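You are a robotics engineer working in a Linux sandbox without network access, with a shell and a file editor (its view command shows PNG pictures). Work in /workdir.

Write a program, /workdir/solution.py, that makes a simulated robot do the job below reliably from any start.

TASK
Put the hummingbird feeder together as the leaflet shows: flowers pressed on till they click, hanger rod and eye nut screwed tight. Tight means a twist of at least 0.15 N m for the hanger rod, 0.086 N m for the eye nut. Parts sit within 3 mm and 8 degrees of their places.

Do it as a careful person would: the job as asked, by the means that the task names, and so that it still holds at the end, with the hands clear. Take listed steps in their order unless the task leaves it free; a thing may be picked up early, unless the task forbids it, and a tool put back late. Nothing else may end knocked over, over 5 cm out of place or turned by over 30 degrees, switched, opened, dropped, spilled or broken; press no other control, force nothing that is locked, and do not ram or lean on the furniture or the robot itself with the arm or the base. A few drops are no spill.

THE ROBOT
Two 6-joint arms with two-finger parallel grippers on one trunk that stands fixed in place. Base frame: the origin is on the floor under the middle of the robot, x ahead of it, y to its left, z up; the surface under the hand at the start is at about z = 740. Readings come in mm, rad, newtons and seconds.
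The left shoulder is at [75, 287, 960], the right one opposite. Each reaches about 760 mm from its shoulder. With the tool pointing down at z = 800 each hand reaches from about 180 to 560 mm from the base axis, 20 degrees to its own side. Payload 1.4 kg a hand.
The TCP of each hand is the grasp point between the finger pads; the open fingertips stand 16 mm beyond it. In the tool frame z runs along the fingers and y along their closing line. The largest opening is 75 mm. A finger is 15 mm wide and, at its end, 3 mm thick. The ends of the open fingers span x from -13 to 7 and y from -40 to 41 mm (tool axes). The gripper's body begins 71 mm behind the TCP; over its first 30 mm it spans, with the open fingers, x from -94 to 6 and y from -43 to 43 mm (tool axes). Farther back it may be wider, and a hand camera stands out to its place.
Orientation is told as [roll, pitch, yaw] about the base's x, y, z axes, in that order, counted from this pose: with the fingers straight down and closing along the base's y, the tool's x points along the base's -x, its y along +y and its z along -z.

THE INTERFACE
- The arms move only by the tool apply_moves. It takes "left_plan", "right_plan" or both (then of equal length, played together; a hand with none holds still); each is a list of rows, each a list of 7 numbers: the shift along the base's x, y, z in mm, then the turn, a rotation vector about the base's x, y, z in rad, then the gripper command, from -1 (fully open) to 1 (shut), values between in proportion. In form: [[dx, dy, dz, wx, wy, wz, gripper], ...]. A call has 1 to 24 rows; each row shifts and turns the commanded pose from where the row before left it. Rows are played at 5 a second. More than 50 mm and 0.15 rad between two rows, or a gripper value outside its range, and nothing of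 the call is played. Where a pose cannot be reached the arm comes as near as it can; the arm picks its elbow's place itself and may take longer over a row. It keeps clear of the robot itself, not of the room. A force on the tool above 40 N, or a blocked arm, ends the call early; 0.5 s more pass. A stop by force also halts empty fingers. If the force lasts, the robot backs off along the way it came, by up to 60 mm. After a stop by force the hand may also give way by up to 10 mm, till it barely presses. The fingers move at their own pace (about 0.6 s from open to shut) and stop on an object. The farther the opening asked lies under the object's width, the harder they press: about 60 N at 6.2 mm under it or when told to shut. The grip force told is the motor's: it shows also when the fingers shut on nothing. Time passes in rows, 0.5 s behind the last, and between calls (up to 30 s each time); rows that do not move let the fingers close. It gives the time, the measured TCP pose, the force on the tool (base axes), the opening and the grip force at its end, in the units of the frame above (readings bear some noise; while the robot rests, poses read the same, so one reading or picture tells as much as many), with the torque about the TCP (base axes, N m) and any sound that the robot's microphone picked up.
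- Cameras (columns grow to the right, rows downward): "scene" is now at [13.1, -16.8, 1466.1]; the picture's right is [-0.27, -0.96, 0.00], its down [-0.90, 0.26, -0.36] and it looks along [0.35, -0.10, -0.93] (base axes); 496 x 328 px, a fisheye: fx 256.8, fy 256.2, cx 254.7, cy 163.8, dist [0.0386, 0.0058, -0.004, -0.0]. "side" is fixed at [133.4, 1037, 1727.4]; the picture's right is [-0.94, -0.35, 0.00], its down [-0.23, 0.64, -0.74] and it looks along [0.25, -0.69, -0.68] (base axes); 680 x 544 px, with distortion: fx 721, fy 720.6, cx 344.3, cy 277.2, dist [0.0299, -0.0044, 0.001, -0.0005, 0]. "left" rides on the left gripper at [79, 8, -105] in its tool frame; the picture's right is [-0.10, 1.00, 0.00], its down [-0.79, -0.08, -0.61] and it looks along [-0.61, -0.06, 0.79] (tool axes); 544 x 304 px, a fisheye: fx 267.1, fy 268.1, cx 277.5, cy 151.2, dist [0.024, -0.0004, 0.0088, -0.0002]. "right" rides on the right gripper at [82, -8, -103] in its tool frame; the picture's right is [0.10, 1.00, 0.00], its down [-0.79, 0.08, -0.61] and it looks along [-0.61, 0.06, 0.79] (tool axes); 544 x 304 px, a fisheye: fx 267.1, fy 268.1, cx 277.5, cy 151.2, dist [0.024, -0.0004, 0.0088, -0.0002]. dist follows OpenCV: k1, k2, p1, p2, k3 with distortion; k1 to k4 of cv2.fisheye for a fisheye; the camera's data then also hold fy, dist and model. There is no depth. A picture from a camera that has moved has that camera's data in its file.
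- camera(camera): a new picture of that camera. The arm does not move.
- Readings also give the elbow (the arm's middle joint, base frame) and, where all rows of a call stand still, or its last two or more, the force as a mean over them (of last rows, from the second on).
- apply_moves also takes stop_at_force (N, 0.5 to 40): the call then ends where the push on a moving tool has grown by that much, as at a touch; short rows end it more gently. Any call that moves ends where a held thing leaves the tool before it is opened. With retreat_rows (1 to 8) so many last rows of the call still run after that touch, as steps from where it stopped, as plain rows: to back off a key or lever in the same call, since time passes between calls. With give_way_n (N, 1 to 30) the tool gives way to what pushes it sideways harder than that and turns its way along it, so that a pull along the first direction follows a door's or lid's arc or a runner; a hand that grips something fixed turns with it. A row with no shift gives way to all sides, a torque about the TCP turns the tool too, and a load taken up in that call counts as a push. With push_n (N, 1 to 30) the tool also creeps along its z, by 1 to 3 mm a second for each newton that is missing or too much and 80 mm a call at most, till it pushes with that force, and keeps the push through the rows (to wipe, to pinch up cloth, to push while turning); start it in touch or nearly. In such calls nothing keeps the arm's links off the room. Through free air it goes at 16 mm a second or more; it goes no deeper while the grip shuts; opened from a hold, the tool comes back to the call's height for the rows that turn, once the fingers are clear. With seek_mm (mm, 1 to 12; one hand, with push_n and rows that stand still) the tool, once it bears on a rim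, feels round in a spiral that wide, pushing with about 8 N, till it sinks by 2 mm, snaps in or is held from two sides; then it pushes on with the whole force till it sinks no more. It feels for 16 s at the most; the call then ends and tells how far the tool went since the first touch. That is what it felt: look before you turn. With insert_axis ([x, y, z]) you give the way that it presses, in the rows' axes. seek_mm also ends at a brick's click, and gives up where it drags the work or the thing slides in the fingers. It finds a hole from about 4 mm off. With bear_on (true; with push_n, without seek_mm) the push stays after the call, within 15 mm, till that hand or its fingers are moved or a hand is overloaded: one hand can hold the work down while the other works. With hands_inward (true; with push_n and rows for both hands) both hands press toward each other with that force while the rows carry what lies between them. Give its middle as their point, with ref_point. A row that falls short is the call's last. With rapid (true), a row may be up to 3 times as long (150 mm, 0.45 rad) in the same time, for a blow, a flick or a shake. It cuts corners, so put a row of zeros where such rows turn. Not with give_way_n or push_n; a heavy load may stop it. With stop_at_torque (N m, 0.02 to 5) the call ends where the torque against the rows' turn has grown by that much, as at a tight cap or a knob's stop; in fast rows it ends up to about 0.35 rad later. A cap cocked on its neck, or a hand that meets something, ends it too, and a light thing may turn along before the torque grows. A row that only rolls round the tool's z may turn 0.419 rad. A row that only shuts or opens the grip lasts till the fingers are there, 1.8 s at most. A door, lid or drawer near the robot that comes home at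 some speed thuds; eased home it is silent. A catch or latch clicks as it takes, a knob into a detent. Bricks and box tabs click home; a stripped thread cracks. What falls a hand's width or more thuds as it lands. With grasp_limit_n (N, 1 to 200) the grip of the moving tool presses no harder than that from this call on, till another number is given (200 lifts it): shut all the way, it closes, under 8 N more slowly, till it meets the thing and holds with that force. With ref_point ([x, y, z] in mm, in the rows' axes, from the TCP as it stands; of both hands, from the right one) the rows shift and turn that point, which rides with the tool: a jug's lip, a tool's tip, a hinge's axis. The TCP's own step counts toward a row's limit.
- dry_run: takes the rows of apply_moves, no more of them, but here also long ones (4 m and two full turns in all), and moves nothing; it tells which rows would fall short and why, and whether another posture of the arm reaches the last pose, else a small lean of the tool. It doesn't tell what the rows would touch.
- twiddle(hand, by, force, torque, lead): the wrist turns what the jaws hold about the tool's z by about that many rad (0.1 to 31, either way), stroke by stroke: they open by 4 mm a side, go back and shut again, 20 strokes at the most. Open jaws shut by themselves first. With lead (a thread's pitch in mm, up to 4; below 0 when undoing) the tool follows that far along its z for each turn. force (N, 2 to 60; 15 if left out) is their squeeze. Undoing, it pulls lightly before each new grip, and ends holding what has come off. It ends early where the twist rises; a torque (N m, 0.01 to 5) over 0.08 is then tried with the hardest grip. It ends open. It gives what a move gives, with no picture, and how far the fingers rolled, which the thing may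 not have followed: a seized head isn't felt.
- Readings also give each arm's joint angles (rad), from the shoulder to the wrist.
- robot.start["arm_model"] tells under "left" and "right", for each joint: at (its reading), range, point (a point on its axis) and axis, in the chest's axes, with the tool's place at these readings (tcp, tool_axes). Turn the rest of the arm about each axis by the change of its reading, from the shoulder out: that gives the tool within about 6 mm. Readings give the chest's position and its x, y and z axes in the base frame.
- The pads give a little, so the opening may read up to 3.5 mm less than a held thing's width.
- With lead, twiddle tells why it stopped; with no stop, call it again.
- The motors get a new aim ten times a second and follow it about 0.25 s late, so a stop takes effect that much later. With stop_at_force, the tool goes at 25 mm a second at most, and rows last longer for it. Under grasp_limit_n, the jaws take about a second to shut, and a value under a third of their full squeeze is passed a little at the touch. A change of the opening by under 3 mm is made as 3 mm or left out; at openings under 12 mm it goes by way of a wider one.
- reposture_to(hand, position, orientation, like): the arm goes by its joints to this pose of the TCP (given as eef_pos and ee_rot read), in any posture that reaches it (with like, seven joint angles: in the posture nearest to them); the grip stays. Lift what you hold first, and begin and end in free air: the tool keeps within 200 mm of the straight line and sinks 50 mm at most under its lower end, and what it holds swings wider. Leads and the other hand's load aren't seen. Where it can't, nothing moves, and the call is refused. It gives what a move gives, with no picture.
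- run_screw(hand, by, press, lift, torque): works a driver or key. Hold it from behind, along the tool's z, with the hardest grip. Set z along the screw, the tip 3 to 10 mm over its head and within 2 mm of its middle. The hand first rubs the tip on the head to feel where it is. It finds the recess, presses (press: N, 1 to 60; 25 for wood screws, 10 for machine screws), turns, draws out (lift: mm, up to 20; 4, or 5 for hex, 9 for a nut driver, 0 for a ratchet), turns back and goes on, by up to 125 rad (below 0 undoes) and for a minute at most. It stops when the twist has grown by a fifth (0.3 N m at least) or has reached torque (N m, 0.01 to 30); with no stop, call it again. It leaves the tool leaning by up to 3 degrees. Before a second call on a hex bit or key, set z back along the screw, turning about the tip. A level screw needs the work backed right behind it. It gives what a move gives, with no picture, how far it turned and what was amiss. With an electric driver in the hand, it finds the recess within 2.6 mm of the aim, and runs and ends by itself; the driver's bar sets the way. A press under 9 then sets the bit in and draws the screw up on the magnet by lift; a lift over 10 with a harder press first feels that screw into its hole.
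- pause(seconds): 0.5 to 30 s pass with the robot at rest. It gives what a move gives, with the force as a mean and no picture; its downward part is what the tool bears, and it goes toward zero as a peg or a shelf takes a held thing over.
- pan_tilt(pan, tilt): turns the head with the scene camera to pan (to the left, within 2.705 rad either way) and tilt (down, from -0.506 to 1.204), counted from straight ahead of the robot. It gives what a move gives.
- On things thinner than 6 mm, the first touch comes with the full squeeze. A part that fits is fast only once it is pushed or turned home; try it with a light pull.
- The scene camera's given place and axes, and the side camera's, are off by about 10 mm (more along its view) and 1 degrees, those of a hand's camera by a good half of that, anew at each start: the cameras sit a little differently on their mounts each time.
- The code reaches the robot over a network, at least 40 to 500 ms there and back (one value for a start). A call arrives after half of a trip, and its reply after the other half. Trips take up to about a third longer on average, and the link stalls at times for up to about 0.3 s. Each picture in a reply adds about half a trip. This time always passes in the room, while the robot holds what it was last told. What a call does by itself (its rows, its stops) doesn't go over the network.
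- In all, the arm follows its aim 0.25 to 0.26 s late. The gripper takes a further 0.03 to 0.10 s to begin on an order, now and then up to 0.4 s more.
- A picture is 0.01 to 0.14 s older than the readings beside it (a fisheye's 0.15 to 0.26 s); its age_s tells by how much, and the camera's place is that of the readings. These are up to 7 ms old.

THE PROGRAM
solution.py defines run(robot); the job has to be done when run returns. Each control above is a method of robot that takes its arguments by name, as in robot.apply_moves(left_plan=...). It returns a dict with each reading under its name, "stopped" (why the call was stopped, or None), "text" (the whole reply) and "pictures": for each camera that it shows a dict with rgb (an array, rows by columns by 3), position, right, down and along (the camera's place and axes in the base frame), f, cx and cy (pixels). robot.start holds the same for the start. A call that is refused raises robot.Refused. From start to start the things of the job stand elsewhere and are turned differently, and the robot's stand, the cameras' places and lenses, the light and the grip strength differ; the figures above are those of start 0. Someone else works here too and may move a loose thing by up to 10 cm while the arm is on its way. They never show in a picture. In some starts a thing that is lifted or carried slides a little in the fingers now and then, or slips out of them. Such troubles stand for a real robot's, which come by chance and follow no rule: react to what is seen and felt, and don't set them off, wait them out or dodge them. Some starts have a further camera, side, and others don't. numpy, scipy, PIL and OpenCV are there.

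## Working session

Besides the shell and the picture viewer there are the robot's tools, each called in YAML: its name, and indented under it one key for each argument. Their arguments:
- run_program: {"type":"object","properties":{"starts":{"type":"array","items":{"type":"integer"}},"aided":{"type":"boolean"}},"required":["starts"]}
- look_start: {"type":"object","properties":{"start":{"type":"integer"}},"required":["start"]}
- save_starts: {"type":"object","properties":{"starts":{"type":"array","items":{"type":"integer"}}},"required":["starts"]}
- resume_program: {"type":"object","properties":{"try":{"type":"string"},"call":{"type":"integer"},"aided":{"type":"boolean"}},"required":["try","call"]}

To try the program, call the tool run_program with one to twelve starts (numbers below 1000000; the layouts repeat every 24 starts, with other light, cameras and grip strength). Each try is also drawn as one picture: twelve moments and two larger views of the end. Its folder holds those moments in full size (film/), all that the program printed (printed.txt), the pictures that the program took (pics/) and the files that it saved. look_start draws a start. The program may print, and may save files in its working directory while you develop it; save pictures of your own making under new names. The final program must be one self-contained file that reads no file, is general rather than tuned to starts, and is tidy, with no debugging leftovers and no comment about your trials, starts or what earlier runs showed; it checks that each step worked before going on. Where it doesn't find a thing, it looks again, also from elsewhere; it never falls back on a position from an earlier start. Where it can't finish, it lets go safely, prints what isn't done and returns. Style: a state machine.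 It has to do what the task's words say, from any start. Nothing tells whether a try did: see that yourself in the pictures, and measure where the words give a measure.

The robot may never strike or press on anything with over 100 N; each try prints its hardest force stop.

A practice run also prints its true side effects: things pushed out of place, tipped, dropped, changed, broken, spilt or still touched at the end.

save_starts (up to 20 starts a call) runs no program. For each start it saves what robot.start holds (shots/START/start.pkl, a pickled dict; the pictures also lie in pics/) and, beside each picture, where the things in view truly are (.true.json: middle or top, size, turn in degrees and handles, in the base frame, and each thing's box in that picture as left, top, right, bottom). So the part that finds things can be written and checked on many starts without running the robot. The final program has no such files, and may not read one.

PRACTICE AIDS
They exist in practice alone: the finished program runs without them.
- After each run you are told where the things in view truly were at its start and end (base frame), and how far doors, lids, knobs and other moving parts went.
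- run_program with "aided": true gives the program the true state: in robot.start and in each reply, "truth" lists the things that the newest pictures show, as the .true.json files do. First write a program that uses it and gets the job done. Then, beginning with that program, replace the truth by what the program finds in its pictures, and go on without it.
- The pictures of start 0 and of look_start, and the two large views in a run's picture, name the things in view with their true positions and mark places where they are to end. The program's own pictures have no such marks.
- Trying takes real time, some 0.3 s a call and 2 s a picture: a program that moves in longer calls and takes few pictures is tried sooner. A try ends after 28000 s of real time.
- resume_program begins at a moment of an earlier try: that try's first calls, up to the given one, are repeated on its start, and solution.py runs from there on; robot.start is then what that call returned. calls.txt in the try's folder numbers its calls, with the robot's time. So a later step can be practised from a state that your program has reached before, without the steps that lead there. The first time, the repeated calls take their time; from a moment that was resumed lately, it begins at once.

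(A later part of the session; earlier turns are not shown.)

```bash
cd /workdir && cat src/p1_geometry.py src/p2_vision.py
```

```text
"""Put the hummingbird feeder together.

A Kalman filter learns the arms' true geometry and the parts' poses from the outlines seen by the cameras.
A state machine then takes the parts in the leaflet's order, fits each one and checks it by sight and feel.
Lengths are in mm, angles in rad, poses are 4 x 4 matrices.
"""
import itertools
import math

import cv2
import numpy as np

PI = math.pi
TABLE_Z = 740.0
UP = np.array([0.0, 0.0, 1.0])
SIDES = {"left": 1, "right": -1}


# ---------------------------------------------------------------- rigid motions

def norm(v):
    return float(np.linalg.norm(v))


def unit(v):
    v = np.asarray(v, float)
    return v / np.maximum(np.linalg.norm(v, axis=-1, keepdims=True), 1e-12)


def wrap(angle, period=2 * PI):
    return (angle + period / 2) % period - period / 2


def skew(v):
    return np.array([[0.0, -v[2], v[1]], [v[2], 0.0, -v[0]], [-v[1], v[0], 0.0]])


def rotation(vector):
    return cv2.Rodrigues(np.array(vector, float))[0]


def rotvec(R):
    v = np.array([R[2, 1] - R[1, 2], R[0, 2] - R[2, 0], R[1, 0] - R[0, 1]]) / 2
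    sine, cosine = norm(v), (np.trace(R) - 1) / 2
    if sine < 1e-6:
        return v if cosine > 0 else PI * unit((R + np.eye(3))[np.argmax(np.diag(R))])
    return v * math.atan2(sine, cosine) / sine


def rot_x(a):
    return rotation([a, 0, 0])


def rot_y(a):
    return rotation([0, a, 0])


def rot_z(a):
    return rotation([0, 0, a])


def turn_onto(a, b):
    """The smallest rotation that takes direction a to direction b."""
    axis = np.cross(a, b)
    angle = math.atan2(norm(axis), np.dot(a, b))
    return rotation((unit(axis) if norm(axis) > 1e-9 else unit(np.cross(a, [0.6, 0.8, 0]))) * angle)


def pose(R=None, t=(0, 0, 0)):
    T = np.eye(4)
    if R is not None:
        T[:3, :3] = R
    T[:3, 3] = t
    return T


def inv(T):
    return pose(T[:3, :3].T, -T[:3, :3].T @ T[:3, 3])


def act(T, points):
    return np.asarray(points, float) @ T[:3, :3].T + T[:3, 3]


def shifted(T, by):
    return pose(T[:3, :3], T[:3, 3] + by)


def nudged(T, step):
    """T shifted by step[:3] and turned by step[3:] about its own origin."""
    return pose(rotation(step[3:]) @ T[:3, :3], T[:3, 3] + step[:3])


def difference(A, B):
    """The step that nudges B onto A."""
    return np.r_[A[:3, 3] - B[:3, 3], rotvec(A[:3, :3] @ B[:3, :3].T)]


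def lever(offset):
    """Carries a small step over to a point that lies at this offset."""
    M = np.eye(6)
    M[:3, 3:] = -skew(offset)
    return M


def both(R):
    return np.kron(np.eye(2), R)


def lean(T):
    """The angle between a pose's z axis and the vertical."""
    return math.acos(min(1.0, max(-1.0, T[2, 2])))


def azimuth(v):
    return math.atan2(v[1], v[0])


def circle(radius, count, z=0.0):
    a = np.arange(count) * 2 * PI / count
    return np.c_[radius * np.cos(a), radius * np.sin(a), np.full(count, z)]


# ---------------------------------------------------------------- arm kinematics

DOWN = np.diag([-1.0, 1.0, -1.0])
Q_HOME = np.array([0, 0, PI / 2, PI / 2, PI / 2, 0])
Q_LOW = np.array([-2.583, -1.535, 0.26, -1.535, 0.035, -2.059])
Q_HIGH = np.array([3.019, 2.059, 3.054, 1.535, 3.106, 2.059])
JOINT_POINTS = np.array([[60, 0, 919], [80, 0, 960], [80, 0, 1224], [325, 0, 1284], [325, 0, 1210], [325, 0, 1174.7]])


def arm_base(side):
    return np.array([60.0, 300.0 * SIDES[side], 919.0])


def forward(side, q):
    """The tool's pose, and its step for a small turn of each joint."""
    s = SIDES[side]
    axes = np.array([[0, 0, -s], [0, 1, 0], [0, 1, 0], [0, 1, 0], [s, 0, 0], [0, 0, s]], float)
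    points = JOINT_POINTS + [0, 300 * s, 0]
    T = np.eye(4)
    for j in range(6):
        R = rotation(axes[j] * (q[j] - Q_HOME[j]))
        joint = pose(R, points[j] - R @ points[j])
        points[j], axes[j] = act(T, points[j]), T[:3, :3] @ axes[j]
        T = T @ joint
    T = T @ pose(DOWN, [281, 300 * s, 1043.7])
    return T, np.vstack([np.cross(axes, T[:3, 3] - points).T, axes.T])


def inverse(side, T):
    """Joint angles for one pose or a stack of poses; NaN where the arm is too short."""
    s = SIDES[side]
    R = T[..., :3, :3]
    wrist = T[..., :3, 3] - 44 * R[..., 0] - 166.3 * R[..., 2] - [60, 300 * s, 960]
    swing = np.arctan2(wrist[..., 1], wrist[..., 0])
    cos, sin = np.cos(swing)[..., None], np.sin(swing)[..., None]
    ahead, across = cos * R[..., 0, :] + sin * R[..., 1, :], cos * R[..., 1, :] - sin * R[..., 0, :]
    pitch = np.arctan2(-ahead[..., 2], -R[..., 2, 2])
    sway = np.arcsin(np.clip(across[..., 2], -1, 1))
    roll = np.arctan2(-across[..., 0], across[..., 1])
    out = np.hypot(wrist[..., 0], wrist[..., 1]) - 20 + 74 * np.sin(pitch)
    up = wrist[..., 2] + 74 * np.cos(pitch)
    span, upper, fore = np.hypot(out, up), 264.0, math.hypot(245, 60)
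    with np.errstate(invalid="ignore"):
        shoulder = np.arctan2(out, up) - np.arccos((upper ** 2 + span ** 2 - fore ** 2) / (2 * upper * span))
        elbow = np.arccos((span ** 2 - upper ** 2 - fore ** 2) / (2 * upper * fore)) - math.atan2(245, 60)
    return np.stack([-s * swing, shoulder, PI / 2 + elbow, PI / 2 + pitch - shoulder - elbow,
                     PI / 2 + s * sway, s * roll], -1)


def slack(q):
    """How far the joints are from their limits; negative where they are out of reach."""
    return np.nan_to_num(np.minimum(q - Q_LOW, Q_HIGH - q), nan=-1.0).min(-1)


def stance(side, swing, radius, height, tilt=0.0, sway=0.0, roll=0.0):
    """Joint angles for a tool pose given round the arm's base; swing counts toward the other arm."""
    s = SIDES[side]
    R = rot_z(-s * swing)
    place = arm_base(side) * [1, 1, 0] + R @ [radius, 0, height]
    return inverse(side, pose(R @ rot_y(-tilt) @ rot_x(s * sway) @ rot_z(s * roll) @ DOWN, place))


def joints_read(side, reading):
    """The joint readings, refined with the more finely told tool pose."""
    q = np.array(reading[side + "_joint angles"])[[0, 1, 3, 4, 5, 6]]
    roll, pitch, yaw = reading[side + "_ee_rot"]
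    told = pose(rot_z(yaw) @ rot_y(pitch) @ rot_x(roll) @ DOWN, reading[side + "_eef_pos"])
    T, J = forward(side, q)
    weight = 1 / np.array([0.05] * 3 + [3e-4] * 3)
    A = np.vstack([J * weight[:, None], np.eye(6) / 3e-4])
    return q + np.linalg.lstsq(A, np.r_[difference(told, T) * weight, np.zeros(6)], rcond=None)[0]


# ---------------------------------------------------------------- pictures

TABLE, RED, GREEN, YELLOW, BRASS, WHITE, WOOD, BLACK, THIN_BRASS = range(9)
# Mean and spread of log(R / G), log(G / B) and log(G), each relative to the table's colour.
COLOURS = np.float32([
    [[0.0, 0.0, -0.05], [0.12, 0.07, 0.35]], [[1.5, 0.0, -1.1], [0.4, 0.17, 0.5]],
    [[-0.1, 0.33, -0.65], [0.2, 0.11, 0.45]], [[0.62, 1.15, 0.0], [0.15, 0.35, 0.4]],
    [[0.68, 1.0, -0.5], [0.22, 0.35, 0.55]], [[0.45, 0.0, 0.2], [0.11, 0.08, 0.3]],
    [[0.75, 0.35, -0.25], [0.12, 0.1, 0.35]], [[0.38, 0.0, -1.15], [0.16, 0.12, 0.4]],
    [[0.26, 0.33, -0.25], [0.12, 0.14, 0.4]]])


def sample(image, uv):
    """Bilinear values of an image at an array of pixel positions."""
    flat = np.float32(uv).reshape(-1, 2)
    padded = np.pad(flat, ((0, 1000 - len(flat) % 1000), (0, 0))).reshape(-1, 1000, 2)
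    values = cv2.remap(image, padded, None, cv2.INTER_LINEAR, borderMode=cv2.BORDER_REPLICATE)
    return values.reshape(-1, *image.shape[2:])[:len(flat)].reshape(uv.shape[:-1] + image.shape[2:])


class View:
    """A fisheye picture with the likelihood of each colour at each pixel."""

    def __init__(self, picture, table_colour):
        self.focal = np.array([picture["f"], picture.get("fy", picture["f"])])
        self.centre = np.array([picture["cx"], picture["cy"]])
        self.dist = np.array(picture["dist"])[:4]
        self.rgb = np.float32(picture["rgb"])
        self.size = np.array(self.rgb.shape[1::-1])
        smooth = cv2.GaussianBlur(self.rgb, (0, 0), 0.6)
        logs = np.log(smooth + 8)
        some = logs[::4, ::4].reshape(-1, 3)
        teal = some[(some[:, 1] - some[:, 0] > 0.18) & (abs(some[:, 1] - some[:, 2]) < 0.16)
                    & (some[:, 1] > 4.4) & (some[:, 1] < 5.4)]
        self.table_colour = np.median(teal, 0) if len(teal) > 0.12 * len(some) else table_colour
        logs -= self.table_colour
        tint = np.stack([logs[..., 0] - logs[..., 1], logs[..., 1] - logs[..., 2], logs[..., 1]], -1)
        odds = np.stack([-0.5 * (((tint - mean) / spread) ** 2).sum(-1) - np.log(spread.prod())
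                         for mean, spread in COLOURS])
        odds = np.exp(0.6 * (odds - odds.max(0)))
        self.colour = np.float32(odds / odds.sum(0))
        self.colour[BRASS] += self.colour[YELLOW] + self.colour[THIN_BRASS] * np.clip(tint[..., 1] / 0.6, 0, 1)
        self.colour[YELLOW] = self.colour[BRASS]
        self.brightness = tint[..., 2]
        self.glare = np.float32((smooth[..., 1] > 238) & (smooth[..., 2] > 170))
        self.blind = np.zeros(self.rgb.shape[:2], np.float32)

    def bend(self, angle):
        u = angle * angle
        return angle * (1 + u * (self.dist[0] + u * (self.dist[1] + u * (self.dist[2] + u * self.dist[3]))))

    def project(self, points):
        r = np.maximum(np.hypot(points[..., 0], points[..., 1]), 1e-9)
        angle = np.minimum(np.arctan2(r, points[..., 2]), 1.6)
        return points[..., :2] * (self.bend(angle) / r)[..., None] * self.focal + self.centre

    def rays(self, uv):
        m = (uv - self.centre) / self.focal
        r = np.maximum(np.linalg.norm(m, axis=-1), 1e-9)
        angles = np.linspace(0, 1.5, 600)
        angle = np.interp(r, self.bend(angles), angles)
        return np.concatenate([m * (np.sin(angle) / r)[..., None], np.cos(angle)[..., None]], -1)

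    def shows(self, uv):
        return ((uv > 3) & (uv < self.size - 4)).all(-1) & (sample(self.blind, uv) < 0.1)

    def slopes(self, points, normals):
        """Pixels that each point moves along its normal for a mm of each camera coordinate."""
        uv = self.project(points)
        return np.stack([((self.project(points + 0.01 * e) - uv) * normals).sum(-1) * 100 for e in np.eye(3)], -1)


# ---------------------------------------------------------------- shapes

class Lathe:
    """A solid of revolution from its (radius, height) profile, with the outside to the right of the profile.

    One of colour -1 hides what is behind it but has no edges that can be relied on.
    """

    def __init__(self, profile, colour, T=None, flush=-1):
        self.profile, self.colour, self.flush = np.array(profile, float), colour, flush
        self.T = pose() if T is None else T
        self.run = np.diff(self.profile, axis=0)
        self.length = np.linalg.norm(self.run, axis=1)
        self.normal = np.c_[self.run[:, 1], -self.run[:, 0]] / self.length[:, None]
        self.level = (self.normal * self.profile[:-1]).sum(1)
        self.face = np.cumsum(np.r_[0, (self.normal[1:] * self.normal[:-1]).sum(1) < 0.83])
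        self.middle = UP * (self.profile[:, 1].min() + self.profile[:, 1].max()) / 2
        self.radius = np.hypot(self.profile[:, 0], self.profile[:, 1] - self.middle[2]).max() + 0.1

    def cast(self, eye, rays):
        """The distance along each ray to the solid, and the face that is hit."""
        depth, face = np.full(len(rays), np.inf), np.zeros(len(rays), int)
        to_middle = self.middle - eye
        near = to_middle @ to_middle - (rays @ to_middle) ** 2 < self.radius ** 2
        if not near.any():
            return depth, face
        d = rays[near]
        a, b, c, dz = (d[:, :2] ** 2).sum(1)[:, None], (d[:, :2] @ eye[:2])[:, None], eye[:2] @ eye[:2], d[:, 2:]
        nr, nz = self.normal.T
        k = self.level - nz * eye[2]
        A, B, C = nr ** 2 * a - (nz * dz) ** 2, nr ** 2 * b + k * nz * dz, nr ** 2 * c - k * k
        root = np.sqrt(np.maximum(B * B - A * C, 0))
        A = np.where(abs(A) < 1e-12, 1e-12, A)
        best = np.inf
        for t in ((-B - root) / A, (-B + root) / A):
            r = np.sqrt(np.maximum(a * t * t + 2 * b * t + c, 0)) - self.profile[:-1, 0]
            z = eye[2] + dz * t - self.profile[:-1, 1]
            along = r * self.run[:, 0] + z * self.run[:, 1]
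            hit = (t > 0) & (abs(r * nr + z * nz) < 1e-3) & (along >= 0) & (along <= self.length ** 2)
            best = np.minimum(best, np.where(hit, t, np.inf))
        depth[near], face[near] = best.min(1), self.face[best.argmin(1)]
        return depth, face

    def edges(self, eye, spacing):
        """Points on the rims and flanks that show as edges from the eye, with tangents and outward normals."""
        distance, bearing = math.hypot(eye[0], eye[1]), azimuth(eye)
        rows = [np.zeros((0, 6))]
        closed = np.allclose(self.profile[0], self.profile[-1])
        for i, (nr, nz) in enumerate(self.normal):
            if (i or closed) and self.profile[i, 0] > 0.3:
                a = np.linspace(0, 2 * PI, max(8, int(2 * PI * self.profile[i, 0] / spacing)), endpoint=False)
                first, second = (self.normal[j, 0] * distance * np.cos(a - bearing) + self.normal[j, 1] * eye[2]
                                 > self.level[j] for j in (i - 1, i))
                a = a[(first ^ second) | (first & second & (self.normal[i - 1] @ self.normal[i] < 0.83))]
                rows.append(np.c_[np.full((len(a), 5), [i, 0, 0, *unit(self.normal[i - 1] + self.normal[i])]), a])
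            rise, count = self.level[i] - nz * eye[2], int(self.length[i] / spacing + 0.5)
            if count and abs(rise) < abs(nr * distance):
                for sign in (-1, 1):
                    a = bearing + sign * math.acos(rise / (nr * distance))
                    rows += [[[i, (k + 0.5) / count, 1, nr, nz, a]] for k in range(count)]
        rows = np.vstack(rows)
        i, cos, sin = rows[:, 0].astype(int), np.cos(rows[:, 5]), np.sin(rows[:, 5])
        points, flanks, normals = (np.c_[v[:, 0] * cos, v[:, 0] * sin, v[:, 1]] for v in (
            self.profile[i] + self.run[i] * rows[:, 1:2], unit(self.run[i]), rows[:, 3:5]))
        return points, np.where(rows[:, 2:3] > 0, flanks, np.c_[-sin, cos, 0 * cos]), normals


def cast(solids, rays):
    """Depth, colour and face of the nearest of the (lathe, pose in the camera) pairs along each ray."""
    depth, colour, face = np.full(len(rays), np.inf), np.full(len(rays), -1), np.full(len(rays), -1)
    for k, (lathe, T) in enumerate(solids):
        d, f = lathe.cast(inv(T)[:3, 3], rays @ T[:3, :3])
        nearer = d < depth
        depth[nearer], colour[nearer] = d[nearer], lathe.colour
        face[nearer] = np.where(f[nearer] == lathe.flush, 9999, f[nearer] + 20 * k)
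    return depth, colour, face


def placed(shape, T):
    return [(lathe, T @ lathe.T) for lathe in shape]


class Outline:
    """Points on the visible edges of a thing, in its own frame, with the colours due on either side."""

    def __init__(self, points, normals, inner, outer, trust):
        self.points, self.normals, self.inner, self.outer, self.trust = points, normals, inner, outer, trust
        golden = np.isin(inner, (YELLOW, BRASS)) & np.isin(outer, (YELLOW, BRASS))
        self.border = (inner != outer) & ~golden

    def only(self, keep):
        return Outline(self.points[keep], self.normals[keep], self.inner[keep], self.outer[keep], self.trust[keep])

    def colour_at(self, images, uv):
        """The likelihood of each point's own colour at its row of pixel positions."""
        values = np.zeros(uv.shape[:-1], np.float32)
        for colour in np.unique(self.inner):
            values[self.inner == colour] = sample(images[colour], uv[self.inner == colour])
        return values


def outline(view, shape, T, others, spacing):
    """The outline of a shape at pose T in the camera, among other solids that may hide it."""
    own = placed(shape, T)
    rows = []
    for lathe, M in own:
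        if lathe.colour >= 0:
            points, tangents, normals = lathe.edges(inv(M)[:3, 3], spacing)
            rows.append(np.c_[act(M, points), tangents @ M[:3, :3].T, normals @ M[:3, :3].T])
    rows = np.vstack(rows)
    rows = rows[view.shows(view.project(rows[:, :3]))]
    lifted = rows[:, :3] + 0.05 * rows[:, 6:]
    rows = rows[cast(own + others, unit(lifted))[0] > np.linalg.norm(lifted, axis=1) - 0.3]
    uv = view.project(rows[:, :3])
    n = unit(view.project(rows[:, :3] + 0.1 * rows[:, 3:6]) - uv)[:, ::-1] * [-1, 1]
    probes = view.rays(np.vstack([uv + k * n for k in (-2.2, -0.25, 0.25, 2.2)]))
    depth, colour, face = (v.reshape(4, -1) for v in cast(own + others, probes))
    clean = (face[0] == face[1]) & (face[2] == face[3])
    thin = (colour[1] != colour[2]) & (colour[0] == colour[3])
    keep = np.where(colour[1] == colour[2], clean & (face[1] != face[2]),
                    thin | (colour[0] == colour[1]) & (colour[3] == colour[2]))
    flip = depth[1] > depth[2]
    n[flip] *= -1
    inner, outer = np.where(flip, colour[2], colour[1]), np.where(flip, colour[1], colour[2])
    trust = np.where(thin, 0.1, np.where(clean, 1, 0.3))
    return Outline(act(inv(T), rows[:, :3]), n, inner, outer, trust).only(keep & (inner >= 0))


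# ---------------------------------------------------------------- fitting outlines to a picture

def find_edges(view, line, uv, reach):
    """How far along its normal the picture's edge lies from each outline point, and how clear it is (0 to 1)."""
    s = np.arange(-int(2 * reach) - 6, int(2 * reach) + 7) * 0.5
    probes = uv[:, None] + line.normals[:, None] * s[:, None]
    along = 0.8 * (line.normals[:, ::-1] * [1, -1])[:, None]
    rgb = sum(sample(view.rgb, probes + k * along) for k in (-1, 0, 1)) / 3
    slope, contrast = np.zeros((2, *probes.shape[:2]))
    slope[:, 2:-2] = np.linalg.norm(rgb[:, 4:] - rgb[:, :-4] + rgb[:, 3:-1] - rgb[:, 1:-3], axis=2) / 3
    own = line.colour_at(view.colour, probes)
    inside = np.maximum(own[:, :-6], own[:, 2:-4])
    contrast[:, 3:-3] = np.where(line.border[:, None], inside - own[:, 6:], np.minimum(own[:, :-6], own[:, 6:]))
    peak = (slope >= np.roll(slope, 1, 1)) & (slope > np.roll(slope, -1, 1)) & (abs(s) <= reach) & (slope > 2.5)
    clear = peak * np.clip(contrast, 0, 1) * slope / (slope + 8)
    i, j = np.arange(len(uv)), np.clip((clear / (1 + (s / reach) ** 2)).argmax(1), 1, len(s) - 2)
    before, top, after = slope[i, j - 1], slope[i, j], slope[i, j + 1]
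    offset = s[j] + 0.25 * np.clip((before - after) / np.minimum(before - 2 * top + after, -1e-6), -1, 1)
    return offset, np.where(clear[i, j] > 0.12, clear[i, j], 0)


def edge_jacobian(view, line, T):
    """Pixels that each outline point moves along its normal for a step of the thing."""
    points = act(T, line.points)
    slopes = view.slopes(points, line.normals)
    return np.c_[slopes, np.cross(points - T[:3, 3], slopes)]


def align(view, line, T, covariance):
    """Slides an outline through the two ways in which its picture is least certain.

    Returns the best step, the colour contrast there, and the doubt in pixels that is left.
    """
    line = line.only(line.border)
    line = line.only(slice(None, None, len(line.points) // 120 + 1))
    values, vectors = np.linalg.eigh(covariance)
    root = vectors * np.sqrt(np.maximum(values, 0))
    _, pixels, ways = np.linalg.svd(edge_jacobian(view, line, T) @ root / math.sqrt(len(line.points) / 2),
                                    full_matrices=False)
    stride = max(1.2, pixels[0] / 8)
    axes = [np.arange(-n, n + 1) * stride / max(p, 1e-6) for p in pixels[:2] for n in [int(3.2 * p / stride)]]
    grid = np.stack(np.meshgrid(*axes), -1).reshape(-1, 2)
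    steps = grid @ ways[:2] @ root.T
    points = act(T, line.points)[:, None]
    uv = view.project(points + steps[:, :3] + np.cross(steps[:, 3:], points - T[:3, 3]))
    images = {c: cv2.GaussianBlur(view.colour[c], (0, 0), 0.5 * stride) for c in np.unique(line.inner)}
    n = line.normals[:, None] * max(stride, 1.5)
    inside = np.maximum(line.colour_at(images, uv - n), line.colour_at(images, uv - n / 2))
    contrast = ((inside - line.colour_at(images, uv + 1.3 * n)) * view.shows(uv)).mean(0)
    best = np.argmax(contrast - 0.008 * (grid ** 2).sum(1))
    return steps[best], contrast[best], max(stride, pixels[2])


def overlap(view, shape, T, others, kind):
    """How well a shape covers the patch of its colour in the picture (0 to 1), and how bright that patch is."""
    middle = act(T, kind.middle)
    half = 1.25 * view.focal[0] * kind.span / norm(middle) + 2
    uv = view.project(middle) + np.stack(np.meshgrid(*[np.linspace(-half, half, 56)] * 2), -1)
    rays = view.rays(uv).reshape(-1, 3)
    depth, colour, _ = (v.reshape(56, 56) for v in cast(placed(shape, T), rays))
    free = view.shows(uv) & (cast(others, rays)[0].reshape(56, 56) >= depth)
    due = cv2.GaussianBlur(np.float32(colour == kind.colour), (0, 0), 0.3 + 20 / half) * free
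    free = free * cv2.dilate(np.float32(due > 0.1), np.ones((15, 15), np.uint8)) * (1 - 0.8 * sample(view.glare, uv))
    seen = sample(view.colour[kind.colour], uv)
    shared = np.minimum(due, seen) * free
    return (shared.sum() / max((np.maximum(due, seen) * free).sum(), 1e-6),
            (shared * sample(view.brightness, uv)).sum() / max(shared.sum(), 1e-6))


class Fit:
    """The pose of a thing in a picture, as a step from the expected pose, and the evidence for it."""

    def __init__(self, view, trace, T, covariance):
        self.step, self.score, self.count, self.surprise = np.zeros(6), 0.0, 0, 0.0
        self.line = trace(T)
        if self.line.border.sum() < 10:
            return
        prior = np.linalg.inv(covariance + np.diag([1e-3] * 3 + [1e-8] * 3))
        self.step, _, doubt = align(view, self.line, T, covariance)
        reaches = [r for r in (7, 5, 3.5) if r < 2 + 2 * doubt] + [2.2, 1.6]
        for reach in reaches:
            now = nudged(T, self.step)
            if reach in (reaches[0], 2.2):
                self.line = trace(now)
            if self.line.border.sum() < 10:
                self.count = self.score = 0
                return
            self.improve(view, now, prior, reach)
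        self.surprise = math.sqrt(self.step @ prior @ self.step)

    def improve(self, view, now, prior, reach):
        line = self.line
        uv = view.project(act(now, line.points))
        offset, clear = find_edges(view, line, uv, reach)
        weight = clear * line.trust * np.where(line.border, 1, 0.6 * (reach < 3)) / 0.3 ** 2
        weight *= min(1, 60 / max(1, (line.trust * (clear > 0)).sum()))
        # Three further unknowns take up what all edges share: a swelling and a shift of the picture.
        J = np.c_[edge_jacobian(view, line, now), line.border, line.normals]
        seen = offset + J[:, :6] @ self.step + 0.15 * line.border
        shared = np.diag([0] * 6 + [1 / 0.25 ** 2, 1 / 0.12 ** 2, 1 / 0.12 ** 2])
        x = np.r_[self.step, 0, 0, 0]
        for _ in range(4):
            w = weight / (1 + ((seen - J @ x) / (0.3 * reach)) ** 2)
            info, pull = (J.T * w) @ J + shared, J.T @ (w * seen)
            x = np.linalg.solve(info + np.pad(prior, (0, 3)), pull)
        self.step = x[:6]
        gain = info[:6, 6:] @ np.linalg.inv(info[6:, 6:])
        self.info, self.pull = info[:6, :6] - gain @ info[6:, :6], pull[:6] - gain @ pull[6:]
        self.matched = (clear > 0) * np.exp(-0.5 * ((seen - J @ x) / 0.8) ** 2)
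        counted = np.where(line.border, 1, 0.3) * np.where(self.matched > 0.3, 1, 1 - 0.8 * sample(view.glare, uv))
        self.count, self.score = int(line.border.sum()), float(self.matched @ counted / counted.sum())


# ---------------------------------------------------------------- the fingers as seen by the hand's camera

FINGER = np.array([[-61.23, 3.03, -46.73], [-15.27, -0.04, 3.57], [-3.85, 0.1, 16.57], [6.31, 0.18, 16.7],
                   [7.34, 2.45, 15.97], [7.55, 7.19, -11.59], [8.4, 19.29, -42.97]])


def nominal_mount(side):
    along = unit([-0.609, -0.0594 * SIDES[side], 0.791])
    down = unit(np.cross(along, [-0.097 * SIDES[side], 0.995, 0]))
    return pose(np.array([np.cross(down, along), down, along]).T, [79, 7.6 * SIDES[side], -104.5])


def finger_outline(view, T, opening):
    """The outline of both fingers, for the tool at pose T in the camera."""
    points, normals = [], []
    for sign in (-1, 1):
        corners = (FINGER + [0, opening / 2, 0]) * [1, sign, 1]
        for a, b, count in zip(corners, corners[1:], (24, 5, 3, 2, 12, 14)):
            points.append(a + np.outer((np.arange(count) + 0.5) / count, b - a))
            run = view.project(act(T, points[-1] + 0.001 * (b - a))) - view.project(act(T, points[-1]))
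            normals.append(unit(run)[:, ::-1] * [sign, -sign])
    points, normals = np.vstack(points), np.vstack(normals)
    return Outline(points, normals, np.full(len(points), BLACK), np.full(len(points), -1), np.ones(len(points)))


def hide_hand(view, T, opening):
    """Marks the pixels that the fingers and the gripper's body cover."""
    corners = np.vstack([FINGER, [[9, 26, -52], [12, 33, -72], [-90, 33, -72], [-90, 3, -72]]])
    finger = np.vstack([np.linspace(a, b, 6) for a, b in zip(corners, np.roll(corners, -1, 0))]) + [0, opening / 2, 0]
    body = np.vstack([np.linspace([10, -75, -62], [10, 75, -62], 12), np.linspace([10, 75, -110], [10, -75, -110], 12)])
    for polygon in (finger, finger * [1, -1, 1], body):
        cv2.fillPoly(view.blind, [np.int32(view.project(act(T, polygon)).round())], 1)
    view.blind = cv2.dilate(view.blind, np.ones((7, 7), np.uint8))
```

```bash
cd /workdir && cat src/p3_parts.py src/p4_world.py src/p5_sight.py
```

```text
# ---------------------------------------------------------------- the parts

class Kind:
    """What is known of a part beforehand.

    The plain shape is round; the full one has the spokes, pegs or petals, which repeat by the period.
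    Each rest is a tilt about x and the height of the part's origin when it lies so on the table.
    """

    def __init__(self, name, colour, radius, height, plain, full=None, period=0.0, rests=()):
        self.name, self.colour, self.radius, self.height, self.period = name, colour, radius, height, period
        self.plain, self.full = plain, full or plain
        self.rests = [(0.0, 0.0), *rests]
        self.middle = UP * height / 2
        self.span = math.hypot(radius, height / 2)


def ring_of(count, profile, colour, T, flush=-1):
    return [Lathe(profile, colour, pose(rot_z(2 * PI * k / count)) @ T, flush) for k in range(count)]


PEG_CIRCLE = 44.0
HOOPS = [Lathe([(66.8, 0), (71.15, 0), (71.15, 8.45), (66.8, 8.45), (66.8, 0)], GREEN),
         Lathe([(90.8, 11.4), (93.9, 11.4), (96, 13.5), (96, 17.4), (93.9, 19.5), (90.8, 19.5), (88.7, 17.4),
                (88.7, 13.5), (90.8, 11.4)], GREEN)]
SPOKES = ring_of(8, [(2.6, 0), (2.6, 22.9)], GREEN, pose(rot_y(1.06), [71, 0, 3.3]))
LID = [Lathe([(4.24, 0), (65.9, 0), (65.9, 3), (11.9, 6), (11.9, 24), (4.24, 24), (4.24, 0)], RED)]
PEGS = ring_of(5, [(8.8, 2), (8.8, 8), (3.33, 8), (3.33, 13.6), (2.5, 14.6), (0, 14.6)], RED, pose(t=[PEG_CIRCLE, 0, 0]))
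CALYX = [(3.3, 6), (3.3, 0), (7.87, 0), (7.87, 9.1), (12.3, 17.45)]
PETALS = ring_of(5, [(0, 17.45), (6.28, 17.45), (6.28, 18.3), (0, 18.3)], YELLOW, pose(t=[7.28, 0, 0]), 2)
BARREL = [Lathe([(4.17, 3), (4.17, 0), (10, 0), (10, 15.2), (0, 15.2)], BRASS)]
EYE = [Lathe(circle(2.8, 12)[[*range(12), 0], :2] + [13.4, 0], BRASS, pose(rot_x(PI / 2), [0, 0, 33]))]
ROD_SOCKET = [Lathe([(30, 0), (30, 8), (13.5, 8)], -1)]

DISH = Kind("dish", RED, 73, 73, [
    Lathe([(0, 0), (46.6, 0), (63, 19.5)], -1),
    Lathe([(63, 19.5), (73, 19.8), (73, 23.7), (64.4, 23.7), (64.4, 35.6), (61.2, 35.6),
           (61.2, 20.1), (44.4, 3.9), (8.6, 3.9), (6.7, 35.8), (0, 35.8)], RED),
    Lathe([(0, 35.8), (4, 35.8), (4, 72), (3, 73), (0, 73)], BRASS)])
RING = Kind("perch ring", GREEN, 96, 19.5, HOOPS, HOOPS + SPOKES, PI / 4)
COVER = Kind("cover", RED, 66, 24, LID, LID + PEGS, 2 * PI / 5)
FLOWER = Kind("flower", YELLOW, 13.5, 18.3, [Lathe(CALYX + [(12.8, 17.5), (12.8, 18.3), (0, 18.3)], YELLOW)],
              [Lathe(CALYX + [(3.5, 17.5), (3.5, 18.4), (1.8, 18.4), (1.8, 10)], YELLOW, flush=6)] + PETALS,
              2 * PI / 5, [(PI, 18.3), (1.29, 7.56)])
ROD = Kind("hanger rod", BRASS, 13, 105, [
    Lathe([(4.2, 5), (4.2, 0), (13, 0), (13, 19.2), (3.95, 24.6), (3.95, 49.6), (9.85, 49.6), (9.85, 51.8), (2.9, 51.8),
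           (2.9, 104.2), (2.1, 105), (0, 105)], BRASS)], rests=[(1.67, 14.85)])
GUARD = Kind("rain guard", WHITE, 70, 34, [
    Lathe([(3.2, 15), (68, 0), (70.1, 0), (70.1, 2.7), (44.5, 13.8), (11.9, 18.6), (11.9, 34), (3.2, 34), (3.2, 15)], WHITE)])
MOAT = Kind("ant moat", GREEN, 23, 23.2, [
    Lathe([(3.4, 0), (20.75, 0), (22.9, 21.3), (19.7, 21.3), (18.75, 3.3), (8.07, 3.3), (8.07, 23.2), (3.4, 23.2),
           (3.4, 0)], GREEN)], rests=[(PI, 23.2), (1.47, 20.65)])
NUT = Kind("eye nut", BRASS, 16.2, 49.2, BARREL + EYE, period=PI, rests=[(1.798, 13.17)])
KIT = [DISH, RING, COVER, FLOWER, FLOWER, FLOWER, FLOWER, FLOWER, ROD, GUARD, MOAT, NUT]


class Body:
    """One part. Its pose is told in the tool's frame while a hand holds it, else in the base frame."""

    def __init__(self, kind, slot):
        self.kind, self.slot = kind, slot
        self.T = None
        self.hand = None
        self.rest = 0
        self.lost = True
        self.sure = False
        self.turn_known = False
        self.fitted = False
        self.socketed = False

    def shape(self, detailed=True):
        return (self.kind.full if detailed and self.turn_known else self.kind.plain) + ROD_SOCKET * self.socketed


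# ---------------------------------------------------------------- the filter

class Chain:
    """How an arm truly lies against its readings: its values are a part of the filter's state."""

    ZERO, SAG, LASH, BASE, MOUNT, PLAY, DRIFT = (slice(a, b) for a, b in itertools.pairwise((0, 6, 12, 18, 24, 30, 36, 39)))
    SIZE = 39
    MEAN = np.r_[0, 0.02, 0, 0, 0, 0, 0, 0, 0, 0.003, 0.003, 0, -0.002, 0, 0, 0, -0.0015, -0.0013,
                 0, 0, 2.5, 0, -0.02, 0, np.zeros(15)]
    SPREAD = np.r_[[0.035] * 6, 0, 0, 0, 0.0015, 0.0015, 0.002, [0.0008] * 6, 7, 7, 6, 0.01, 0.012, 0.01,
                   [6] * 3, [0.007] * 3, 0.001, 0.001, 0.001, 0.0015, 0.0015, 0.002, [0.4] * 3]

    def __init__(self, side, q, first):
        self.side, self.q, self.slot = side, q, slice(first, first + self.SIZE)
        self.x = self.MEAN.copy()
        self.heading = np.zeros(6)

    def load(self, q):
        """To which side of its slack the hand's weight pulls each joint."""
        T, J = forward(self.side, q)
        return np.tanh(-0.015 * (lever(T[:3, :3] @ [-34, 0, -115]) @ J)[2] / 0.05)

    def offsets(self, q):
        return self.x[self.ZERO] + self.x[self.SAG] * self.load(q) + self.x[self.LASH] * self.heading + self.x[self.PLAY]

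    def base(self):
        foot = pose(t=arm_base(self.side))
        return shifted(nudged(foot, self.x[self.BASE]), self.x[self.DRIFT]) @ inv(foot)

    def mount(self):
        return nudged(nominal_mount(self.side), self.x[self.MOUNT])

    def tool(self, q=None):
        q = self.q if q is None else q
        return self.base() @ forward(self.side, q + self.offsets(q))[0]

    def joints(self, T, exact=True):
        """The readings at which the tool truly has this pose."""
        q = inverse(self.side, inv(self.base()) @ T)
        if not exact or np.isnan(q).any():
            return q - self.x[self.ZERO]
        return q - self.offsets(q - self.x[self.ZERO])

    def sensitivity(self):
        """The tool's step for a change of each value."""
        T, J = forward(self.side, self.q + self.offsets(self.q))
        return np.hstack([J, J * self.load(self.q), J * self.heading, lever(T[:3, 3] - arm_base(self.side)),
                          np.zeros((6, 6)), J, np.eye(6, 3)])


class World:
    """The estimate of the arms, the cameras and the parts, with one covariance over all of them."""

    HEAD = slice(2 * Chain.SIZE, 2 * Chain.SIZE + 6)

    def __init__(self, start):
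        self.chains = {side: Chain(side, joints_read(side, start), k * Chain.SIZE) for k, side in enumerate(SIDES)}
        self.head = np.zeros(6)
        first = self.HEAD.stop
        self.bodies = [Body(kind, slice(first + 6 * k, first + 6 * k + 6)) for k, kind in enumerate(KIT)]
        self.P = np.diag(np.r_[Chain.SPREAD, Chain.SPREAD, 9, 9, 15, [0.015] * 3, np.zeros(6 * len(KIT))] ** 2)

    def known(self):
        return [body for body in self.bodies if not body.lost]

    def pose(self, body):
        return self.chains[body.hand].tool() @ body.T if body.hand else body.T

    def rows(self, slot, block):
        S = np.zeros((6, len(self.P)))
        S[:, slot] = block
        return S

    def tool_frame(self, side):
        """A frame is a pose together with its step, in base axes, for a change of the state."""
        chain = self.chains[side]
        return chain.tool(), self.rows(chain.slot, chain.sensitivity())

    def carried_frame(self, side, T, slot):
        tool, S = self.tool_frame(side)
        R = tool[:3, :3]
        return tool @ T, lever(R @ T[:3, 3]) @ S + self.rows(slot, both(R))

    def body_frame(self, body):
        if body.hand:
            return self.carried_frame(body.hand, body.T, body.slot)
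        return body.T, self.rows(body.slot, np.eye(6))

    def mount_slot(self, side):
        first = self.chains[side].slot.start
        return slice(first + Chain.MOUNT.start, first + Chain.MOUNT.stop)

    def camera_frame(self, view):
        if view.name in SIDES:
            return self.carried_frame(view.name, self.chains[view.name].mount(), self.mount_slot(view.name))
        return view.told @ nudged(pose(), self.head), self.rows(self.HEAD, both(view.told[:3, :3]))

    @staticmethod
    def relative(frame, other):
        """The other frame as seen from the first."""
        (A, SA), (B, SB) = frame, other
        return inv(A) @ B, both(A[:3, :3].T) @ (SB - lever(B[:3, 3] - A[:3, 3]) @ SA)

    def absorb(self, H, info, pull):
        """Takes in evidence, in information form, on the step H times the state's change."""
        PH = self.P @ H.T
        gain = PH @ np.linalg.inv(np.eye(len(H)) + info @ H @ PH)
        change = gain @ pull
        self.P -= gain @ info @ PH.T
        self.P = (self.P + self.P.T) / 2
        for chain in self.chains.values():
            chain.x += change[chain.slot]
        self.head += change[self.HEAD]
        for body in self.bodies:
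            if body.T is not None:
                body.T = nudged(body.T, change[body.slot])

    def absorb_fit(self, H, fit):
        bend = 0.3 * (norm(fit.step[:3]) / 20 + norm(fit.step[3:]) / 0.1) ** 2
        floor = np.diag(np.r_[[0.05 + bend] * 3, [0.002 + bend / 100] * 3] ** 2)
        damping = np.linalg.inv(np.eye(6) + fit.info @ floor)
        self.absorb(H, damping @ fit.info, damping @ fit.pull)

    def require(self, H, step, spread):
        """Takes in that H times the state's change is this step."""
        info = np.diag(np.broadcast_to(spread, len(H)) ** -2.0)
        self.absorb(H, info, info @ step)

    def follow(self, side, q):
        """Notes new joint readings; the farther a joint went, the less is known of its play."""
        chain = self.chains[side]
        moved = q - chain.q
        chain.q = q
        chain.heading = np.clip(chain.heading + moved * (abs(moved) > 0.0008) / 0.003, -1, 1)
        travel = abs(moved) + 0.1 * abs(moved).max()
        keep = np.ones(Chain.SIZE)
        keep[Chain.PLAY], keep[Chain.DRIFT] = np.exp(-travel / 0.15), math.exp(-travel.max() / 0.3)
        chain.x *= keep
        self.P[chain.slot] *= keep[:, None]
        self.P[:, chain.slot] *= keep
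        self.P[chain.slot, chain.slot] += np.diag((1 - keep ** 2) * Chain.SPREAD ** 2)

    def blur(self, bodies, spread):
        """Allows for a step that these bodies may have made together."""
        G = np.zeros((len(self.P), 6))
        for body in bodies:
            G[body.slot] = lever(body.T[:3, 3] - bodies[0].T[:3, 3]) * spread
        self.P += G @ G.T

    def blur_along(self, body, step):
        self.P[body.slot, body.slot] += np.outer(step, step)

    def renew(self, body, T, H):
        """Gives a body a new pose whose error is H times the state's error."""
        self.P[body.slot] = H @ self.P
        self.P[:, body.slot] = self.P @ H.T
        body.T = T

    def place(self, body, T, spread):
        self.renew(body, T, np.zeros((6, len(self.P))))
        body.hand, body.lost = None, False
        self.blur([body], spread)

    def attach(self, body, side):
        self.renew(body, *self.relative(self.tool_frame(side), self.body_frame(body)))
        body.hand, body.socketed = side, False

    def detach(self, body):
        self.renew(body, *self.body_frame(body))
        body.hand = None


# ---------------------------------------------------------------- finding and following the parts

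GRID = 4.0
PLANE = np.stack(np.meshgrid(np.arange(-120, 1000, GRID), np.arange(-880, 880, GRID), indexing="ij"), -1)
RESTING = np.array([1, 1, 0, 0, 0, 0])
FIRM = np.array([0, 0, 0.1, 0.002, 0.002, 0])
GOOD_FIT = 0.5


def table_map(view, camera, image, height):
    """An image seen from straight above, for what lies at this height over the table; 0 where it is hidden."""
    uv = view.project(act(inv(camera), np.dstack([PLANE, np.full(PLANE.shape[:2], TABLE_Z + height)])))
    return sample(image, uv) * view.shows(uv)


def mean_over(image, mask):
    return cv2.filter2D(np.float32(image), -1, np.float32(mask) / mask.sum(), borderType=cv2.BORDER_CONSTANT)


def offsets(extent):
    steps = np.arange(-int(extent / GRID), int(extent / GRID) + 1) * GRID
    return np.stack(np.meshgrid(steps, steps, indexing="ij"), -1)


def band(inner, outer):
    distance = np.linalg.norm(offsets(outer), axis=-1)
    return (distance >= inner) & (distance <= outer)


class Sight:
    """Turns pictures into knowledge of the world."""

    def __init__(self, world):
        self.world = world
        self.disproved = []
        self.table_colour = dict.fromkeys(("scene", *SIDES), np.log([103.0, 148.0, 147.0]))

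    def view(self, name, picture, opening=None):
        view = View(picture, self.table_colour[name])
        view.name, self.table_colour[name] = name, view.table_colour
        if name not in SIDES:
            view.told = pose(np.array([picture[axis] for axis in ("right", "down", "along")]).T, picture["position"])
            self.world.P[World.HEAD, World.HEAD] += np.diag([1.0] * 3 + [0.002 ** 2] * 3)
        elif opening is not None:
            hide_hand(view, inv(self.world.chains[name].mount()), opening)
        return view

    def locate_camera(self, view, opening):
        """Finds the camera's place on the hand from the empty fingers."""
        world, side = self.world, view.name
        still = np.zeros((6, len(world.P)))
        mount = world.chains[side].mount(), world.rows(world.mount_slot(side), np.eye(6))
        T, H = world.relative(mount, (pose(), still))
        fit = Fit(view, lambda now: finger_outline(view, now, opening), T, H @ world.P @ H.T)
        if fit.score > GOOD_FIT:
            world.absorb(H, fit.info, fit.pull)
        return fit.score > GOOD_FIT

    def around(self, camera, body, T):
        """The solids of the other parts that may overlap this one in the picture."""
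        centre, solids = act(T, body.kind.middle), []
        for other in self.world.known():
            M = inv(camera) @ self.world.pose(other)
            middle = act(M, other.kind.middle)
            room = body.kind.span / norm(centre) + other.kind.span / norm(middle)
            if other is not body and norm(unit(middle) - unit(centre)) < 1.3 * room:
                solids += placed(other.shape(norm(middle) < 330), M)
        return solids

    def fit(self, view, camera, body, T, covariance):
        distance = norm(act(T, body.kind.middle))
        spacing = max(2 * distance / view.focal[0], body.kind.radius / 14)
        shape, others = body.shape(distance < 330 or body.kind is not FLOWER), self.around(camera, body, T)
        return Fit(view, lambda now: outline(view, shape, now, others, spacing), T, covariance)

    def observe(self, view, body, doubt=None):
        """Fits a part near where it is expected, with this further doubt, and learns from it if it is there."""
        world = self.world
        camera = world.camera_frame(view)
        T, H = world.relative(camera, world.body_frame(body))
        further = np.zeros((6, 6)) if doubt is None else H[:, body.slot] * doubt
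        fit = self.fit(view, camera[0], body, T, H @ world.P @ H.T + further @ further.T)
        if fit.score < GOOD_FIT or fit.surprise > 5.5:
            return False
        if doubt is not None:
            world.blur([body], doubt)
        world.absorb_fit(H, fit)
        distance = norm(act(T, body.kind.middle))
        body.sure |= distance < 320 and fit.count > 25
        if body.kind.period and not body.turn_known and distance < (230 if body.kind is FLOWER else 380):
            self.find_turn(view, body)
        return True

    def find_turn(self, view, body):
        """Tries all turns of a part's spokes, pegs or petals against the picture."""
        kind, camera = body.kind, self.world.camera_frame(view)[0]
        T = inv(camera) @ self.world.pose(body)
        pixel = norm(T[:3, 3]) / view.focal[0]
        count = int(kind.period * 0.75 * kind.radius / (1.6 * pixel)) + 3
        details = [lathe for lathe in kind.full if norm(lathe.T[:2, 3]) > 1]
        others = self.around(camera, body, T) + placed([lathe for lathe in kind.full if lathe not in details], T)
        scores = np.zeros(count)
        for k in range(count):
            turned = T @ pose(rot_z(kind.period * k / count))
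            line = outline(view, details, turned, others, 2.5 * pixel)
            if len(line.points) > 15:
                offset, clear = find_edges(view, line, view.project(act(turned, line.points)), 1.6)
                scores[k] = np.mean(clear * np.exp(-0.5 * offset ** 2))
        if scores.max() > max(0.1, 1.6 * np.median(scores)):
            body.T = body.T @ pose(rot_z(kind.period * scores.argmax() / count))
            body.turn_known = True
            self.world.blur([body], np.r_[0, 0, 0, abs(body.T[:3, 2]) * kind.period / count])
            self.observe(view, body)

    def track(self, view, first=()):
        """Follows the given parts, then the others that are near enough; returns those that were seen."""
        world = self.world
        eye = inv(world.camera_frame(view)[0])
        sizes = {}
        for body in world.known():
            middle = act(eye @ world.pose(body), body.kind.middle)
            size = view.focal[0] * body.kind.span / norm(middle)
            inside = (abs(view.project(middle) - view.size / 2) < view.size / 2 + size).all()
            if inside and (body in first or size > 11 or view.name not in SIDES):
                sizes[body] = size * (1 + body.sure) * (1 + 2 * (body in first))
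        return [body for body in sorted(sizes, key=sizes.get, reverse=True) if self.observe(view, body)]

    def seeds(self, view, camera, body):
        """Places on the table, within the arms' reach, that have this part's colour and size."""
        kind = body.kind
        height = 12 if kind.radius < 30 else min(20, 0.6 * kind.height)
        own, wood, ground = (table_map(view, camera, image, height) for image in (
            view.colour[kind.colour], view.colour[WOOD], view.colour[TABLE] + view.glare * (kind.colour != WHITE)))
        patch = band(66, 96) if kind is RING else band(0, 0.9 * min(kind.radius, 13 if kind is NUT else 99))
        rim = band(1.2 * kind.radius + 4, 1.2 * kind.radius + 24)
        match = (mean_over(own, patch) - 0.6 * mean_over(own, rim)) * (mean_over(ground + wood, rim) > 0.35)
        if kind.colour in (YELLOW, BRASS):
            on_wood = mean_over(wood, band(12, 24))
            match *= (on_wood > 0.25) if body.socketed else (on_wood < 0.25) & (mean_over(wood, patch) < 0.12)
        match *= np.hypot(PLANE[..., 0] - 60, abs(PLANE[..., 1]) - 300) < 840
        peaks = (match > 0.12) & (match == cv2.dilate(match, np.uint8(band(0, max(22, kind.radius)))))
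        return PLANE[peaks][np.argsort(-match[peaks])[:10]]

    def guess(self, view, camera, body, spot, rest, turn):
        """The score and pose of a part if it lies in this way at about this spot."""
        kind, eye = body.kind, inv(camera)
        tilt, height = kind.rests[rest]
        R = rot_z(turn) @ rot_x(tilt)
        core = R @ UP * 12
        T = eye @ pose(R, [spot[0] - core[0], spot[1] - core[1], TABLE_Z + height + 5 * body.socketed])
        H = self.world.camera_frame(view)[1][2]
        G = both(eye[:3, :3]) @ lever(-core) * [5, 5, 0.5 + math.sqrt(H @ self.world.P @ H), 0.01, 0.01, 0.2]
        fit = self.fit(view, camera, body, T, G @ G.T)
        T = nudged(T, fit.step)
        covered, brightness = overlap(view, body.shape(), T, self.around(camera, body, T), kind)
        score = (fit.score * min(1, fit.count / 14) + covered) / 2
        if kind is FLOWER:
            score *= np.clip(1.15 + 2 * brightness, 0.55, 1)
        seen = camera @ T
        R = rot_z(rotvec(seen[:3, :3] @ R.T)[2]) @ R
        return score, pose(R, [*seen[:2, 3], TABLE_Z + height + 5 * body.socketed]), rest

    def search(self, view, bodies, any_rest=False):
        """Looks all over the picture for lost parts; returns those that were found."""
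        world, camera = self.world, self.world.camera_frame(view)[0]
        options = []
        for kind, body in {body.kind: body for body in bodies}.items():
            body.turn_known = kind is NUT
            ways = [(rest, k * PI / 6) for rest in (range(len(kind.rests)) if any_rest else [body.rest])
                    for k in range(12 if abs(math.sin(kind.rests[rest][0])) > 0.5 else 6 if kind is NUT else 1)]
            for spot in self.seeds(view, camera, body):
                near = norm(camera[:3, 3] - [*spot, TABLE_Z]) < 380
                if not self.taken(spot, kind) and (near or all(norm(spot - s) > 25 for s in self.disproved)):
                    score, T, rest = max((self.guess(view, camera, body, spot, *way) for way in ways), key=lambda g: g[0])
                    if score > (0.5 if near or kind.colour != BRASS else 0.33):
                        options.append((score, T, rest, kind))
        found = []
        for _, T, rest, kind in sorted(options, key=lambda option: -option[0]):
            body = next((b for b in bodies if b.kind is kind and b.lost), None)
            if body and not self.taken(act(T, kind.middle)[:2], kind):
                world.place(body, T, 25 * RESTING + FIRM + np.r_[np.zeros(5), 0.2 * (rest > 0 or kind is NUT)])
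                if abs(T[2, 2]) < 0.5:
                    world.blur([body], np.r_[0, 0, 0.3, 0.01, 0.01, 0])
                    world.blur_along(body, np.r_[0, 0, 0, 0.1 * T[:3, 2]])
                body.rest, body.sure, body.turn_known = rest, False, kind is NUT
                seen, H = world.relative(world.camera_frame(view), world.body_frame(body))
                across = skew(unit(seen[:3, 3]))
                world.require(across @ H[:3], np.zeros(3), norm(seen[:3, 3]) / view.focal[0])
                self.observe(view, body)
                found.append(body)
        return found

    def taken(self, spot, kind):
        for other in self.world.known():
            gap = norm(act(self.world.pose(other), other.kind.middle)[:2] - spot)
            if not other.hand and gap < max(22, 0.8 * min(kind.radius, other.kind.radius) + 0.5 * other.kind.radius):
                return True
        return False
```

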